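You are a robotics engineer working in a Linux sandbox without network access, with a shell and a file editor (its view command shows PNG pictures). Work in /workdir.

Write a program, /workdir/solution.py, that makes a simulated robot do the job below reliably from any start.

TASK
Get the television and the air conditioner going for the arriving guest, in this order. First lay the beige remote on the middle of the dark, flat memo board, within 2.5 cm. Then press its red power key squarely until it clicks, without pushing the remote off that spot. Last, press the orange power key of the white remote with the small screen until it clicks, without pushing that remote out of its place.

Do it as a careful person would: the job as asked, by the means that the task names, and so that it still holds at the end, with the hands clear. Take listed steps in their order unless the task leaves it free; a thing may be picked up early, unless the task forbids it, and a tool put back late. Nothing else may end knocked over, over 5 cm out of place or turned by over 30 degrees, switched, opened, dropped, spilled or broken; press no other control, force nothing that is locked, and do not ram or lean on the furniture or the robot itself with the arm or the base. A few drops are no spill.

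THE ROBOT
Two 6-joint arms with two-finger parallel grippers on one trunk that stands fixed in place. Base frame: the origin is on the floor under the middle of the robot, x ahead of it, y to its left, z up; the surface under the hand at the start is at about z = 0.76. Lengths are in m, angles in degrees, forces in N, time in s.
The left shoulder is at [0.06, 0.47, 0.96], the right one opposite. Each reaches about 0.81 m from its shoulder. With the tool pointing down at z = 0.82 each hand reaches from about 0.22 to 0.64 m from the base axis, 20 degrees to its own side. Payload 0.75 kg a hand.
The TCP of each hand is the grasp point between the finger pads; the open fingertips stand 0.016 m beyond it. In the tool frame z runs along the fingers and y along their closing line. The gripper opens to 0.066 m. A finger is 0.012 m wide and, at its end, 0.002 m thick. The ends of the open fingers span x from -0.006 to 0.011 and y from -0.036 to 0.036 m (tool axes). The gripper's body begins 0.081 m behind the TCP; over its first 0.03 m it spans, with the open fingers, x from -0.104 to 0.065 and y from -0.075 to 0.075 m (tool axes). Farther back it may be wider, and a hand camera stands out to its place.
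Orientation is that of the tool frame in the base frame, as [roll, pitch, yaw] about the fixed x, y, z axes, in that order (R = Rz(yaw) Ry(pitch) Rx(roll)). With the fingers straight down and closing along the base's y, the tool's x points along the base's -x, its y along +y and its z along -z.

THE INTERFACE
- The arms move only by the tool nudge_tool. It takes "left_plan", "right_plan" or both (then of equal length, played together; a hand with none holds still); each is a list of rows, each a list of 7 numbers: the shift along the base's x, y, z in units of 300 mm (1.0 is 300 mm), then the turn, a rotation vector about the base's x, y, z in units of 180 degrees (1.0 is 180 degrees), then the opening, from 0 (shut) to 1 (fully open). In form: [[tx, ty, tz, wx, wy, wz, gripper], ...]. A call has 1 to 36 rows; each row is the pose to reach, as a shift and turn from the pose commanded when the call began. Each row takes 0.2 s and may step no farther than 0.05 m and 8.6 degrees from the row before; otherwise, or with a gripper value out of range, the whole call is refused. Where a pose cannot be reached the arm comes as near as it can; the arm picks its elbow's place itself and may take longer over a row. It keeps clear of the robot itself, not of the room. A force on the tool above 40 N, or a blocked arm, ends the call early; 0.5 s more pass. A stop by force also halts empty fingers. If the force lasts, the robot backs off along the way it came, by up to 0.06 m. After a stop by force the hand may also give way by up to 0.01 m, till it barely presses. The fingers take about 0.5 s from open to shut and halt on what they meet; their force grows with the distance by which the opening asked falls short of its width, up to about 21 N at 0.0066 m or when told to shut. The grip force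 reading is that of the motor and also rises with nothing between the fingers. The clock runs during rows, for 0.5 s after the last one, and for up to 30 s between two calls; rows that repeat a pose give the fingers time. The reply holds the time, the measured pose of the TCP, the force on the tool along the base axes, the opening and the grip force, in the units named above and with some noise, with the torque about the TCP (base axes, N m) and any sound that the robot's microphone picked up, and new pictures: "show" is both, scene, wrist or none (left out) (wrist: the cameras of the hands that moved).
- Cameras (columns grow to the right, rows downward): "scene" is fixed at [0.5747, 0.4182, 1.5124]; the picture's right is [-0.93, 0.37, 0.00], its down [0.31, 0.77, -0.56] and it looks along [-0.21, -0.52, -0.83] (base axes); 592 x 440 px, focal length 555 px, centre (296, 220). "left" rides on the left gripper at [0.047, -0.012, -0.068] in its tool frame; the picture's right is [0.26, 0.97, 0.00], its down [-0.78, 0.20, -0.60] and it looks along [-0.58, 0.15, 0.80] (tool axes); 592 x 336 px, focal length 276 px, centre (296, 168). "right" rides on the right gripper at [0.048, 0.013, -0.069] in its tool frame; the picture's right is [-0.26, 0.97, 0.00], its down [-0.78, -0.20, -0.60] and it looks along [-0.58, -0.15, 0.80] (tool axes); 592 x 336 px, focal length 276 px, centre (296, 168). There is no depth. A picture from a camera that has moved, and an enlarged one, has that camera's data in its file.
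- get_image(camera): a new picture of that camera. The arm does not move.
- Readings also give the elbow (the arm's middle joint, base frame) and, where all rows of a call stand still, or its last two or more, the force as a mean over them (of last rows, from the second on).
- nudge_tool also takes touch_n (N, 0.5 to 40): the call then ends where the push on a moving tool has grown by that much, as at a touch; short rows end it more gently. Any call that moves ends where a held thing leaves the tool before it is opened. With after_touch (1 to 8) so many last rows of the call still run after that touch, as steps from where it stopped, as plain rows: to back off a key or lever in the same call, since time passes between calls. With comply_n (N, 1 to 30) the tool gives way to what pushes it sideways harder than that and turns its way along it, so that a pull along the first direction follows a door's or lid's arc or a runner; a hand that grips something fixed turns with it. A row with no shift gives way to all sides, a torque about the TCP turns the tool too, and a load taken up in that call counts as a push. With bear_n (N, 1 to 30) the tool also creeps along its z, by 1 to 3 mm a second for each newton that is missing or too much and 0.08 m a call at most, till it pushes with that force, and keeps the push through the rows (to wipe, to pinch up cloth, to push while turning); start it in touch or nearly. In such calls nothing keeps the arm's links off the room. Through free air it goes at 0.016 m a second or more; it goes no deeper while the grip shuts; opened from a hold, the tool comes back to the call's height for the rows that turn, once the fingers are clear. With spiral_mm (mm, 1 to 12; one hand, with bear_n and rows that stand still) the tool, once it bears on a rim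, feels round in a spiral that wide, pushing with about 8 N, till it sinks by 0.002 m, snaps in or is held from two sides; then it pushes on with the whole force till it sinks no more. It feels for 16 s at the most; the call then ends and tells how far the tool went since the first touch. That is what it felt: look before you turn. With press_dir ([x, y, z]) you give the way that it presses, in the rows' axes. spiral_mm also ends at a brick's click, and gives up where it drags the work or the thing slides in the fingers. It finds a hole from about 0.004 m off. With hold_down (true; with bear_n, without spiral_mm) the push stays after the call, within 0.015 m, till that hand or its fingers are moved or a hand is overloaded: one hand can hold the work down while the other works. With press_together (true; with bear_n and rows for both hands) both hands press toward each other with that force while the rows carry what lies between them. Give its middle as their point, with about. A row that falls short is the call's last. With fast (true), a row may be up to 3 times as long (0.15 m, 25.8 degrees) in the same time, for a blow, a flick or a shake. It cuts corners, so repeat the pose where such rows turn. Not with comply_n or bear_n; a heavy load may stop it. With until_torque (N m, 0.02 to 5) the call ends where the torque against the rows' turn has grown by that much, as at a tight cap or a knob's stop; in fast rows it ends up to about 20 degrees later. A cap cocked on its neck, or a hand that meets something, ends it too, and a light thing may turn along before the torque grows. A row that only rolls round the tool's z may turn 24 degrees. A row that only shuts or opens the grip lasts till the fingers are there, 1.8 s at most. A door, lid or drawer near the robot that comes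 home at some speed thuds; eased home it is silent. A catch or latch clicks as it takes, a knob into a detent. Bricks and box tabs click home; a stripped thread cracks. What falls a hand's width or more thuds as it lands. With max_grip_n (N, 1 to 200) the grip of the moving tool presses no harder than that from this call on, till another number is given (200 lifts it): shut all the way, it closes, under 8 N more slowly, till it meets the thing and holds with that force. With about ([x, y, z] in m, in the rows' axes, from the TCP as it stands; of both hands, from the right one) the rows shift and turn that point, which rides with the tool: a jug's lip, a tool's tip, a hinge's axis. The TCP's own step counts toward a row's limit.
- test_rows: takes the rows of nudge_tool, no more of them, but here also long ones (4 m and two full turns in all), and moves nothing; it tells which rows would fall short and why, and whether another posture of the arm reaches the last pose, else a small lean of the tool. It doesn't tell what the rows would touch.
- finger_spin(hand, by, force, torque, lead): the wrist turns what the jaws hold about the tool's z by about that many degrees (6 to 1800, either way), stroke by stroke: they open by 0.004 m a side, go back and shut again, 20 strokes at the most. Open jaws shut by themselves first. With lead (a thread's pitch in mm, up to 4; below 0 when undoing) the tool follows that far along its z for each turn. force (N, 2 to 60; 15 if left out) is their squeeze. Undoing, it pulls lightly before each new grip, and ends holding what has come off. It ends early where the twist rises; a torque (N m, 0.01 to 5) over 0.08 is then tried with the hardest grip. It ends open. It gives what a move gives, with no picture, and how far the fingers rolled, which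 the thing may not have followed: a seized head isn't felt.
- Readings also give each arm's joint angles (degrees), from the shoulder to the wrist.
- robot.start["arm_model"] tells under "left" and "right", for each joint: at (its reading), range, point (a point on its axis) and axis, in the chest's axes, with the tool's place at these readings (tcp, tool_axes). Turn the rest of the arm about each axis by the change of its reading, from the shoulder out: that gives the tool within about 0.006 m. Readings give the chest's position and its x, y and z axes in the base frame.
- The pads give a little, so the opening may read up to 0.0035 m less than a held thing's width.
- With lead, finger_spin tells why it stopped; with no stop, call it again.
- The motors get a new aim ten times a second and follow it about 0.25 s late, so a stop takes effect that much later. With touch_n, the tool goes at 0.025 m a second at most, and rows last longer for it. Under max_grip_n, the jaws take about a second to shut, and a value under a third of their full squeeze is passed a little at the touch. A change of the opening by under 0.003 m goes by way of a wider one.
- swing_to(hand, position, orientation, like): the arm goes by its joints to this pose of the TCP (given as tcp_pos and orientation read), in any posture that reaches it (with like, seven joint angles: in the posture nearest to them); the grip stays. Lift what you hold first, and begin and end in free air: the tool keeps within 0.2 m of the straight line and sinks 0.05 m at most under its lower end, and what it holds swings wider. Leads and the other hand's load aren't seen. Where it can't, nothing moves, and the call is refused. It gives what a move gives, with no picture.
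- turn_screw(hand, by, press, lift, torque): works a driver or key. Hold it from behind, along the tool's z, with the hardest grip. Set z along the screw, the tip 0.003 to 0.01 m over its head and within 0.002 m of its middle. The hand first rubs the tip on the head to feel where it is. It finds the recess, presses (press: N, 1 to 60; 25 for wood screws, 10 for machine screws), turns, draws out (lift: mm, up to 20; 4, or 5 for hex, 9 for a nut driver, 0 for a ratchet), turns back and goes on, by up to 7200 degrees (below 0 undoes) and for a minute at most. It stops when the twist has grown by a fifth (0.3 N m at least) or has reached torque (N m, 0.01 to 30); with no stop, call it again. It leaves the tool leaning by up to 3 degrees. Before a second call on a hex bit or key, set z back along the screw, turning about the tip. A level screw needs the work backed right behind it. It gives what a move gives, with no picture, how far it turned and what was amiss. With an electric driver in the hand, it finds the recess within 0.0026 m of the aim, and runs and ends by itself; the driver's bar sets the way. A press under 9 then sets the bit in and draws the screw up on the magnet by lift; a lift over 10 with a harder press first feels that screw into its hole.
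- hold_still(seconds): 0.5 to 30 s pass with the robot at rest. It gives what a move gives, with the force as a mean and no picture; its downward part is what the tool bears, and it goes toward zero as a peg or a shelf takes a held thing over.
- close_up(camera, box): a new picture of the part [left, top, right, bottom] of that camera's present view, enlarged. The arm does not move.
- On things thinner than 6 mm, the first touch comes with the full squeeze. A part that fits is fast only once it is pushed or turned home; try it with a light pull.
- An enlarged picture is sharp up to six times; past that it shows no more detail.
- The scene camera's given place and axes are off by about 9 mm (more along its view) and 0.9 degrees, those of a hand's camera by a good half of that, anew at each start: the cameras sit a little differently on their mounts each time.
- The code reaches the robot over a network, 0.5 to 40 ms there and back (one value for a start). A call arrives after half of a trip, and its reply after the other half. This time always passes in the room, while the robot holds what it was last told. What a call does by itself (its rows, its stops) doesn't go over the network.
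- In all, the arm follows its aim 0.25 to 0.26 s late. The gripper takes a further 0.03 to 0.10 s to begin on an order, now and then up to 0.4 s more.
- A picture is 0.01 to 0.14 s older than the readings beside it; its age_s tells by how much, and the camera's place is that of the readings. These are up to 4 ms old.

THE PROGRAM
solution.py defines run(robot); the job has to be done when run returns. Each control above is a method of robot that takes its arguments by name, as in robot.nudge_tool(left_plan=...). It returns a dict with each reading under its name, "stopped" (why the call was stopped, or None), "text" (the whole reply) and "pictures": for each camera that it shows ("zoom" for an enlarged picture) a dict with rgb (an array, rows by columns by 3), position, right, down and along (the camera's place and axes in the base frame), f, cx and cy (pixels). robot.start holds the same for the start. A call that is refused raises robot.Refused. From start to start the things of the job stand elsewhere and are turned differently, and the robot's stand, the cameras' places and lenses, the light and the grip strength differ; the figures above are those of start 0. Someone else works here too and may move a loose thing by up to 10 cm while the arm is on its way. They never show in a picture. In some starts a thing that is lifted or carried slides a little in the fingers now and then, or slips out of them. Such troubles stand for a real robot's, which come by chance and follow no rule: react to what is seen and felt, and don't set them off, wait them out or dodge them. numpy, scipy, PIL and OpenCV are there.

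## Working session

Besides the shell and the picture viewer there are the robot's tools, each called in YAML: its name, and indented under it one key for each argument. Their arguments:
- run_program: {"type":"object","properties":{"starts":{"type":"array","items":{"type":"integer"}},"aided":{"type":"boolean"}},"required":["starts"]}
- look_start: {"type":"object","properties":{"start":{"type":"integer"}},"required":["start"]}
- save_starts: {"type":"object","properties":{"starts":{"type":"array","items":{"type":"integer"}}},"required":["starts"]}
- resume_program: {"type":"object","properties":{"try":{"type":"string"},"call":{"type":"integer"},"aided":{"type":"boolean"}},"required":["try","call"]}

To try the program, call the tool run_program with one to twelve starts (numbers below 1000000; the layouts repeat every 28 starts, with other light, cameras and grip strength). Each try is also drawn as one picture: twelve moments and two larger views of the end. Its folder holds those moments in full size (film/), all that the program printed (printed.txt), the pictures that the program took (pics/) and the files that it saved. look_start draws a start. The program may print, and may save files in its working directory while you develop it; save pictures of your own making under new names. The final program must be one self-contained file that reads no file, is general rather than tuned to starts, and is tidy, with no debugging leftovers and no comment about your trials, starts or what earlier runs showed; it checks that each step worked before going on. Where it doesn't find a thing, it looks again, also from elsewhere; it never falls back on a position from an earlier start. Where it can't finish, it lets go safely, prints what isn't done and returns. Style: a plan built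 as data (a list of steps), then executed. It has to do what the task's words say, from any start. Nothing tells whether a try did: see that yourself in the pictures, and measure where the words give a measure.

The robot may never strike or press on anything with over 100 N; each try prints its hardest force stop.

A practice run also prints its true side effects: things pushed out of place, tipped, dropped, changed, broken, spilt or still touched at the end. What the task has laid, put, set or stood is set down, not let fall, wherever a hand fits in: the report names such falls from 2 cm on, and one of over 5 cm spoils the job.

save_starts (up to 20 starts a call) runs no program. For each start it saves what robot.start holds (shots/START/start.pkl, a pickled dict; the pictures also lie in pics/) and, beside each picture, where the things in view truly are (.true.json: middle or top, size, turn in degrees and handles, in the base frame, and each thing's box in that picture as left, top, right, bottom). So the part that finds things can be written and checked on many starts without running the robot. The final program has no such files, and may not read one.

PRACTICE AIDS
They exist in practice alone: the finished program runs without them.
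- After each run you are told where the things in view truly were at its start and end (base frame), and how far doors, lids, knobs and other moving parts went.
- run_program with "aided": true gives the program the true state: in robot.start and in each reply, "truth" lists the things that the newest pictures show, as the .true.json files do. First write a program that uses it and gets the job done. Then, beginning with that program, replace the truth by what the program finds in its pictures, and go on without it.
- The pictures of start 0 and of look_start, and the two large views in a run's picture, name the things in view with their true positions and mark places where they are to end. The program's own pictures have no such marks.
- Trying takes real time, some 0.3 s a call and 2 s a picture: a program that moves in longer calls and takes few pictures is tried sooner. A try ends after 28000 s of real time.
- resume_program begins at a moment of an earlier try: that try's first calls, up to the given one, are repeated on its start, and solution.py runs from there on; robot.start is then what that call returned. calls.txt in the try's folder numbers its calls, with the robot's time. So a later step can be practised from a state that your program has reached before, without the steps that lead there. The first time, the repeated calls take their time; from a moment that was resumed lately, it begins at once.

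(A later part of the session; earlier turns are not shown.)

```bash
cd /workdir && sed -n 1160,1511p solution.py
```

```text
    start = room.places[TV]
    grasps, awkward = grasp_options()
    lean, roll, flip = grid(range(-20, 41, 5), (0, 4, 8), (0, 180))
    pushes = [(np.inf, None, None, None)]
    for side, along, length in product((1, -1), np.linspace(-0.06, 0.06, 13), (0.015, 0.02, 0.025)):
        slide = side * length / (1 + (along / 0.04) ** 2)
        pushed = (start @ flat_pose(0, slide, 0, slide * along / 0.04 ** 2))[None]
        after = min((grasp_costs(arm, room, pushed, grasps) + awkward).min() for arm in arms)
        after += tightness(room.clearance(pushed, footprint(TV), touched_at(start))[0] + 0.005)
        turns = turn_about("x", -side * roll * DEG) @ turn_about("z", flip * DEG) @ turn_about("y", np.pi - lean * DEG)
        tips = point_of(turns, FINGER_END) + side * np.sign(turns[:, 1, 1:2]) * turns[:, :3, 1] * OPEN / 2
        poses = start @ shifted(turns, (along, -side * (TV.size[1] / 2 + 0.0055), 0.009) - tips)
        stroke = side * length * start[:3, 1]
        for arm in arms:
            costs = after + 0.1 * np.abs(lean) + 0.3 * roll + sum(
                cost_of_reaching(arm, room, ends, OPEN, touched_at(start)) for ends in (poses, shifted(poses, stroke)))
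            pushes.append((costs.min(), arm, poses[costs.argmin()], stroke))
    return min(pushes, key=lambda push: push[0])


# ---------------------------------------------------------------- the job

class Job:
    def __init__(self, robot):
        self.robot = robot
        self.arms = [Arm(robot, side) for side in ("right", "left")]
        self.room = Room()
        self.scene_pose = None
        self.in_scene = {}  # the things that the scene camera shows, and their poses
        self.landmark = None  # the thing by which the hands were aligned, and where it lay
        self.target = None  # the tool pose that the present attempt heads for
        self.clicks = {TV: 0, AC: 0}
        self.screen_is_on = None

    # Looking

    def survey(self):
        """Take the hands out of the way and find where everything is now."""
        self.clear_hands()
        view = View(self.robot.get_image(camera="scene")["pictures"]["scene"], self.scene_pose)
        if self.scene_pose is None:
            self.scene_pose = view.pose = self.true_to_height(view)
        room, seen = Room(failures=self.room.failures), {}
        tray = find_tray(view)
        if tray is not None:
            room.add_tray(tray)
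            view.hide(transform(tray, TRAY.parts[0].points))
        for thing in (TV, AC, BOARD):
            seen[thing] = find_thing(self.robot, "scene", view, thing)
            if seen[thing]:
                view.hide(transform(seen[thing].pose, thing.parts[0].points))
        self.in_scene = {thing: put_on_level(seen[thing], thing, DESK_Z) for thing in (BOARD, AC, TV) if seen[thing]}
        for thing in (BOARD, AC, TV):
            seen[thing] = seen[thing] or self.search_by_hand(thing)
            on_board = thing is not BOARD and lies_over(seen[thing].pose, room.places[BOARD], BOARD)
            room.add_thing(thing, put_on_level(seen[thing], thing, DESK_Z + on_board * BOARD.size[2]))
            if thing not in self.in_scene:
                view.hide(transform(room.places[thing], thing.parts[0].points))
        for bottle in find_bottles(view):
            room.add_bottle(bottle)
            view.hide(transform(bottle, np.vstack([part.points for part in BOTTLE.parts])))
        wall = find_wall(view)
        if wall is None:
            raise Setback("the desk's back wall isn't in view")
        room.add_wall(wall, find_wall_fittings(view, wall))
        room.add_clutter(wall, find_clutter(view, wall))
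        self.screen_is_on = screen_is_on(seen[AC])
        self.room = room

    def true_to_height(self, view):
        """The scene camera's pose, raised or lowered until a thing of known size lies on the desk."""
        for thing in (BOARD, TV, AC):
            seen = find_thing(self.robot, "scene", view, thing)
            if seen:
                return shifted(view.pose, (DESK_Z - seen.pose[2, 3]) * UP)
        return view.pose

    def search_by_hand(self, thing):
        """A sighting of a thing that the scene camera misses, in line with the things that it shows."""
        for arm in self.arms:
            arm.set_jaws(OPEN)
            for aside in (0, 0.2, -0.2):
                arm.travel(lookout(arm, DESK_MIDDLE + (0, aside, 0)))
                any(self.look_from_afar(arm, *landmark) for landmark in self.in_scene.items())
                seen = find_thing(self.robot, arm.side, arm.view(), thing)
                if seen:
                    arm.park()
                    return seen
            arm.park()
        raise Setback(f"the {thing.name} is nowhere to be seen")

    def is_aligned(self):
        return self.landmark is not None and gap_between(self.room.places[self.landmark[0]], self.landmark[1]) < 0.008

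    def align(self):
        """Let each hand look at a thing that the scene camera sees too, so that all three agree."""
        thing = next(iter(self.in_scene), BOARD)
        known = self.room.places[thing]
        for arm in self.arms:
            arm.set_jaws(OPEN)
            arm.travel(lookout(arm, known[:3, 3]))
            arm.calibrate()
            if not self.look_from_afar(arm, thing, known):
                raise Setback(f"the {arm.side} hand doesn't find the {thing.name}")
            arm.park()
        self.landmark = thing, known

    def look_from_afar(self, arm, thing, known):
        """Search the hand's whole view for a thing of known pose, and correct the arm's readings by it."""
        seen = find_thing(self.robot, arm.side, arm.view(), thing)
        if seen and thing is BOARD and seen.pose[:3, 0] @ known[:3, 0] < 0:
            seen.pose = seen.pose @ turn_about("z", np.pi)
        if not seen or not agree(seen.pose, known, 0.08, 0.04):
            return False
        arm.anchor(seen.pose, known)
        return True

    def look_at(self, arm, view, thing, doubt):
        """Correct the arm's readings by where its camera sees the thing; False if that isn't in its place."""
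        known = self.room.places[thing]
        offsets = sorted(product(set(np.linspace(-doubt, doubt, 5)), repeat=2), key=np.linalg.norm)
        guesses = [shifted(known, (x, y, 0)) for x, y in offsets]
        seen = best_fit(view, thing, guesses, expected=known)
        if seen is None or not agree(seen, known, 0.012 + doubt, 0.013):
            return False
        arm.anchor(seen, known)
        return True

    def require_sight(self, arm, thing, doubts=(0.0,)):
        view = arm.view()
        if not any(self.look_at(arm, view, thing, doubt) for doubt in doubts):
            self.landmark = None
            raise Setback(f"the {thing.name} isn't where it was")

    # Moving about

    def approach(self, arm, thing, goal, opening):
        """Bring the tool to just above goal, with an eye on the thing."""
        self.target = goal
        arm.set_jaws(opening)
        arm.travel(arm.joints_for(above(goal, STANDOFF)))
        self.look_at(arm, arm.view(), thing, 0.012)
        for height, doubts in ((0.05, (0.012,)), (0.028, (0.0, 0.012))):
            arm.glide(above(goal, height))
            self.require_sight(arm, thing, doubts)

    def take_aim(self, arm, thing, point, goal, height):
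        """Hover at this height, sure by a last look that the shoulder alone brings a point of the tool to goal."""
        for spare in (0.006, 0.002, 0, 0):
            arm.line_up(point, goal, height + spare)
            self.require_sight(arm, thing)
            if np.linalg.norm(arm.landing_error(point, goal)) < 0.0015:
                return
        if np.linalg.norm(arm.landing_error(point, goal)) > 0.0025:
            raise Setback(f"the {arm.side} hand doesn't settle over the {thing.name}")

    def reach_beside(self, arm, tool, opening):
        """Bring the open fingers down at the sides of the beige remote."""
        spot = point_of(tool, FINGER_END)
        self.approach(arm, TV, tool, opening)
        self.take_aim(arm, TV, FINGER_END, spot + 0.005 * UP, 0.013)
        arm.sink(point_of(arm.pose, FINGER_END)[2] - spot[2])
        if point_of(arm.pose, FINGER_END)[2] > spot[2] + 0.005:
            raise Setback("the fingers don't get down beside the beige remote")

    def clear_hands(self):
        for arm in self.arms:
            if arm.pose[2, 3] < DESK_Z + STANDOFF:
                low = arm.pose
                arm.rise(0.025)
                arm.glide(above(low, STANDOFF))
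            arm.park()

    # The beige remote's way to the board

    def is_laid(self):
        gap = gap_between(self.room.places[TV], self.room.places[BOARD])
        if self.clicks[TV]:
            return gap < 0.02
        return gap < 0.013 and np.isfinite(self.best_press(TV)[0])

    def move_remote(self):
        """Carry the beige remote to the board, or do what has to come first to that end."""
        for room in (self.room, self.room.without("clutter")):
            carry = choose_carry(self.arms, room)
            if carry:
                return self.carry_remote(carry, room)
        cost, arm, tool, stroke = choose_push(self.arms, room)
        if not np.isfinite(cost):
            raise GiveUp("neither hand can get at the beige remote")
        self.push_remote(arm, tool, stroke)

    def push_remote(self, arm, tool, stroke):
        self.reach_beside(arm, tool, OPEN)
        for share in (0.2, 0.4, 0.6, 0.8, 1, 0.85):
            goal = point_of(tool, FINGER_END) + share * stroke
            arm.steer(FINGER_END, goal - point_of(arm.pose, FINGER_END))

    def carry_remote(self, carry, room):
        arm, start, goal = carry.arm, room.places[TV], carry.goal
        self.reach_beside(arm, start @ carry.grasp, widest_opening(room, start, start @ carry.grasp))
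        way = carry.way @ carry.grasp
        if arm.leeway(way).min() < 2 * DEG:
            raise Setback("seen from close by, this grasp leaves the arm too little reach")
        try:
            arm.set_jaws(0)
            held = self.check_hold(arm, np.linalg.inv(arm.pose) @ start)[0]
            arm.rise(0.015)
            arm.glide(way[0], 0.01)
            held = self.check_hold(arm, held)[0]
            arm.follow(arm.joints_for(way), 0.012)
            held, view = self.check_hold(arm, held)
            if carry.is_last and not self.board_is_below(arm, view):
                arm.follow(arm.joints_for(way[::-1]), 0.012)
                goal = start
            self.set_down(arm, held, goal, goal @ carry.grasp)
        except (Setback, self.robot.Refused):
            self.put_down_here(arm)
            raise
        finally:
            arm.set_jaws(widest_opening(room, goal, arm.pose))

    def check_hold(self, arm, held):
        """Where the beige remote sits in the hand now, and the view past it."""
        if not arm.holds(TV.size[1]):
            raise Setback("the beige remote isn't between the fingers")
        view = arm.view()
        guesses = [arm.pose @ held @ make_pose((slide, 0, -sink), (0, tip * DEG, 0))
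                   for slide, sink, tip in product((0, -0.005, 0.005, -0.01, 0.01), (0, 0.005), (0, -6, 6))]
        seen = best_fit(view, TV, guesses)
        if seen is None:
            raise Setback("the beige remote doesn't sit in the hand as it should")
        view.hide(transform(seen, TV.parts[0].points), 5)
        return np.linalg.inv(arm.pose) @ seen, view

    def board_is_below(self, arm, view):
        """Take bearings on the board, past the held remote; False if the view shows bare desk in its place."""
        if self.look_at(arm, view, BOARD, 0.022):
            return True
        top = np.transpose(grid(*(np.linspace(-0.45, 0.45, 12) * side for side in BOARD.size[:2]), BOARD.size[2]))
        spots = transform(self.room.places[BOARD], top)
        return np.sum(view.shows(spots) & is_mahogany(view.colours(spots))) <= 0.5 * np.sum(view.shows(spots))

    def set_down(self, arm, held, place, planned):
        """Lower the held remote until it rests at this place."""
        level = above(place @ np.linalg.inv(held), 0.011)
        if arm.leeway(level) < 0 or np.linalg.norm(difference(level, planned)[3:]) > 12 * DEG:
            level = shifted(planned, place[:3, 3] + 0.011 * UP - point_of(planned, held[:3, 3]))
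        arm.glide(level, 0.008)
        arm.line_up(held[:3, 3], place[:3, 3], 0.008)
        self.put_down_here(arm)

    def put_down_here(self, arm):
        """Sink until what the hand holds takes its weight, and stop pushing."""
        if arm.holds(TV.size[1]):
            arm.follow([arm.joints + 0.1 * DEG * arm.TILT])
            arm.sink(0.1)
            arm.relax()
        else:
            arm.rise(0.015)

    # The keys

    def best_press(self, thing):
        return choose_presses(self.arms, self.room, thing, self.room.places[thing][None])[0]

    def is_switched_on(self, thing):
        """Each click of a power key toggles; the white remote also tells its state on its screen."""
        if thing is AC and self.clicks[AC] and self.screen_is_on is not None:
            return self.screen_is_on
        return self.clicks[thing] % 2 == 1

    def press_key(self, thing):
        """Push the power key home with the corner of one fingertip.

        The stroke is brisk and unbroken, since a key that lingers half pressed rattles and toggles twice.
        """
        cost, arm, tool = self.best_press(thing)
        if not np.isfinite(cost):
            raise GiveUp(f"neither hand can reach the power key of the {thing.name}")
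        corner, key = pressing_corner(tool), point_of(self.room.places[thing], thing.key)
        self.approach(arm, thing, tool, 0)
        before = arm.clicks
        try:
            self.take_aim(arm, thing, corner, key, 0.01)
            arm.bear_down(point_of(arm.pose, corner)[2] - key[2] + KEY_STROKE, retries=0)
        finally:
            with suppress(Setback):
                arm.rise(0.025)
            self.clicks[thing] += arm.clicks - before
        if arm.clicks == before:
            raise Setback(f"the power key of the {thing.name} didn't click")


def agree(seen, known, level_limit, height_limit):
    change = difference(seen, known)
    return (np.hypot(*change[:2]) < level_limit and abs(change[2]) < height_limit
            and np.linalg.norm(change[3:]) < 14 * DEG)


def lies_over(pose, place, thing):
    return np.all(np.abs(point_of(np.linalg.inv(place), pose[:3, 3])[:2]) < np.divide(thing.size[:2], 2))


def lookout(arm, point):
    """Joint angles at which the hand's camera looks at this point from above everything."""
    base = arm.shoulder + arm.shift
    x, y, _ = point - base
    out = make_pose((np.clip(np.hypot(x, y) - 0.15, 0.25, 0.51), 0, 0)) @ turn_about("y", np.pi)
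    return arm.joints_for(flat_pose(base[0], base[1], TRAVEL_Z, np.arctan2(y, x)) @ out)


@dataclass
class Step:
    aim: str
    is_done: callable
    attempt: callable


PLAN = [
    Step("align the hands with the scene camera", Job.is_aligned, Job.align),
    Step("lay the beige remote on the middle of the memo board", Job.is_laid, Job.move_remote),
    Step("press the red power key of the beige remote",
         partial(Job.is_switched_on, thing=TV), partial(Job.press_key, thing=TV)),
    Step("press the orange power key of the white remote",
         partial(Job.is_switched_on, thing=AC), partial(Job.press_key, thing=AC)),
]


def run(robot):
    """After every attempt, look afresh and go on with the first step that isn't done."""
    job, left = Job(robot), PLAN
    for _ in range(MAX_ATTEMPTS):
        try:
            job.survey()
            left = [step for step in PLAN if not step.is_done(job)]
            if not left:
                print("Done: the beige remote lies on the memo board and both power keys have clicked.")
                return
            print("Next:", left[0].aim)
            job.target = None
            left[0].attempt(job)
        except (Setback, robot.Refused) as trouble:
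            print("Setback:", trouble)
            if job.target is not None:
                job.room.failures.append(job.target)
        except GiveUp as reason:
            print("Giving up:", reason)
            break
    with suppress(Setback, robot.Refused):
        job.clear_hands()
    print("Not done:", "; ".join(step.aim for step in left))
```

```bash
cd /workdir && ls runs/029_start200 runs/029_start200/film && head -5 runs/029_start200/calls.txt | cut -c1-400 && for s in 200 201 202 203 204 205 206 207 208 209 210 211; do echo $s $(grep -ci click runs/029_start$s/calls.txt) $(grep -ci thud runs/029_start$s/calls.txt) $(ls runs/029_start$s/pics | grep -c png); done; ls runs/029_start200/pics | tail -12
```

```text
runs/029_start200:
calls.txt
film
film.png
pics
printed.txt
solution.py

runs/029_start200/film:
00_0s.png
01_21s.png
02_47s.png
03_61s.png
04_92s.png
05_111s.png
06_135s.png
07_155s.png
08_190s.png
09_213s.png
10_259s.png
11_285s.png
1 3.5 s nudge_tool
2 8.3 s nudge_tool
3 8.3 s get_image
4 11.0 s close_up
5 20.9 s close_up
200 0 0 46
201 0 0 45
202 0 0 56
203 0 0 65
204 0 0 66
205 0 0 56
206 0 0 45
207 0 0 45
208 0 0 45
209 0 0 75
210 0 0 46
211 0 0 45
120_left.json
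120_left.png
124_left.json
124_left.png
131_scene.json
131_scene.png
132_zoom.json
132_zoom.png
133_zoom.json
133_zoom.png
135_zoom.json
135_zoom.png
```

View /workdir/runs/029_start209/film.png

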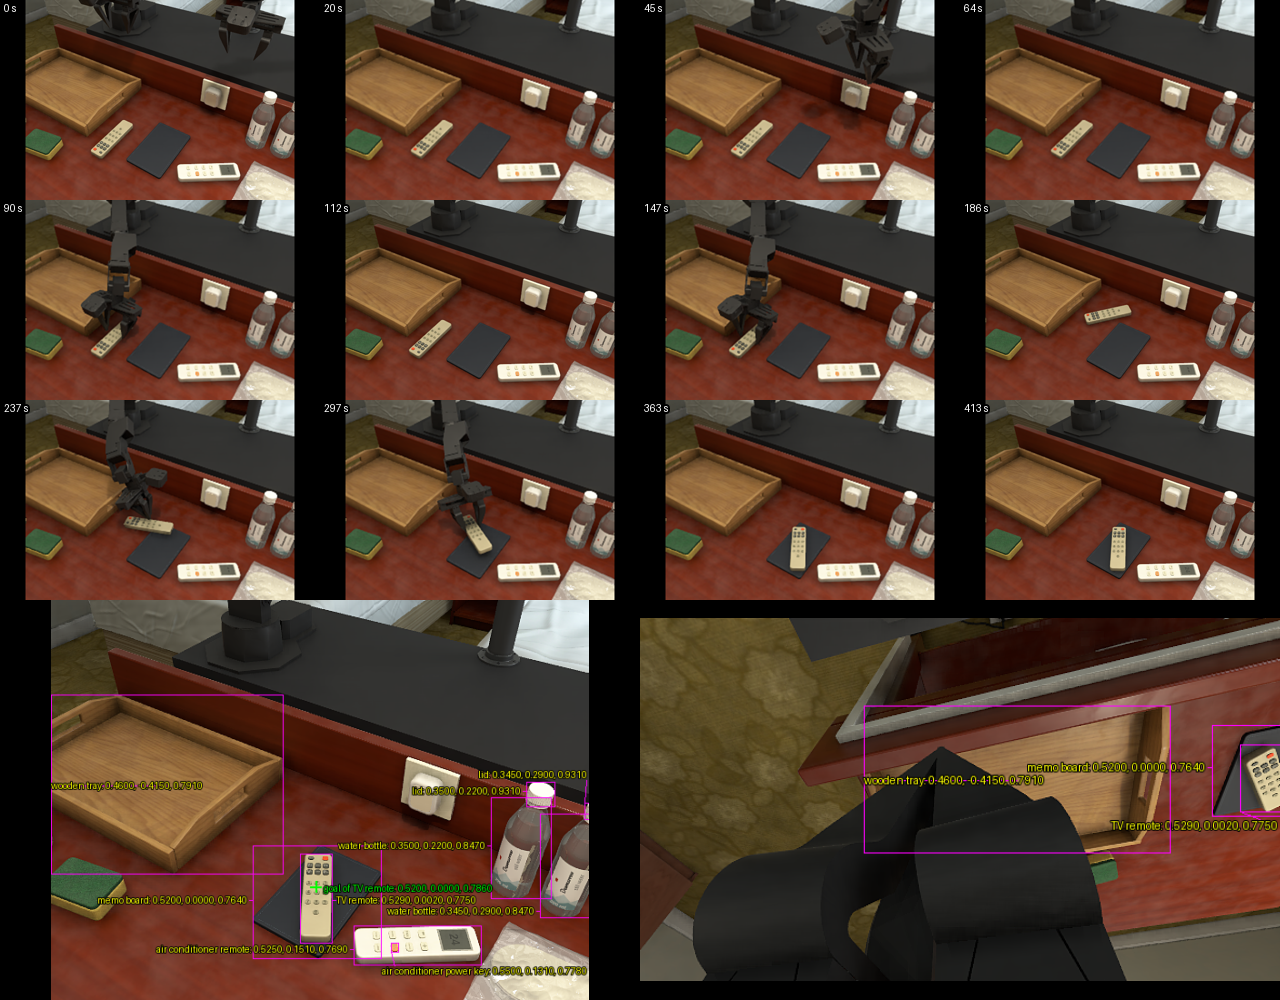

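```bash
cd /workdir && cat > dev/endm.py <<'EOF'
import sys,glob,cv2,numpy as np,re
run=sys.argv[1]
rows=[]
for d in sorted(glob.glob(f'runs/{run}_start*'),key=lambda d:int(d.split('start')[1])):
    ps=sorted(glob.glob(d+'/pics/*.png'),key=lambda p:int(p.split('/')[-1].split('_')[0]))
    k=max(i for i,p in enumerate(ps) if p.endswith('scene.png'))
    z=ps[k+1:][:4]
    ims=[cv2.resize(cv2.imread(p),(266,198),interpolation=cv2.INTER_AREA) for p in z[:3]]
    while len(ims)<3: ims.append(np.zeros((198,266,3),np.uint8))
    r=np.hstack(ims); cv2.putText(r,d.split('start')[1],(4,20),0,0.7,(0,255,255),2)
    rows.append(r)
while len(rows)%2: rows.append(rows[0]*0)
cv2.imwrite('dev/m1.png',np.vstack([np.hstack(rows[i:i+2]) for i in range(0,len(rows),2)]))
EOF
python3 dev/endm.py 029
```

```text
(no output)
```

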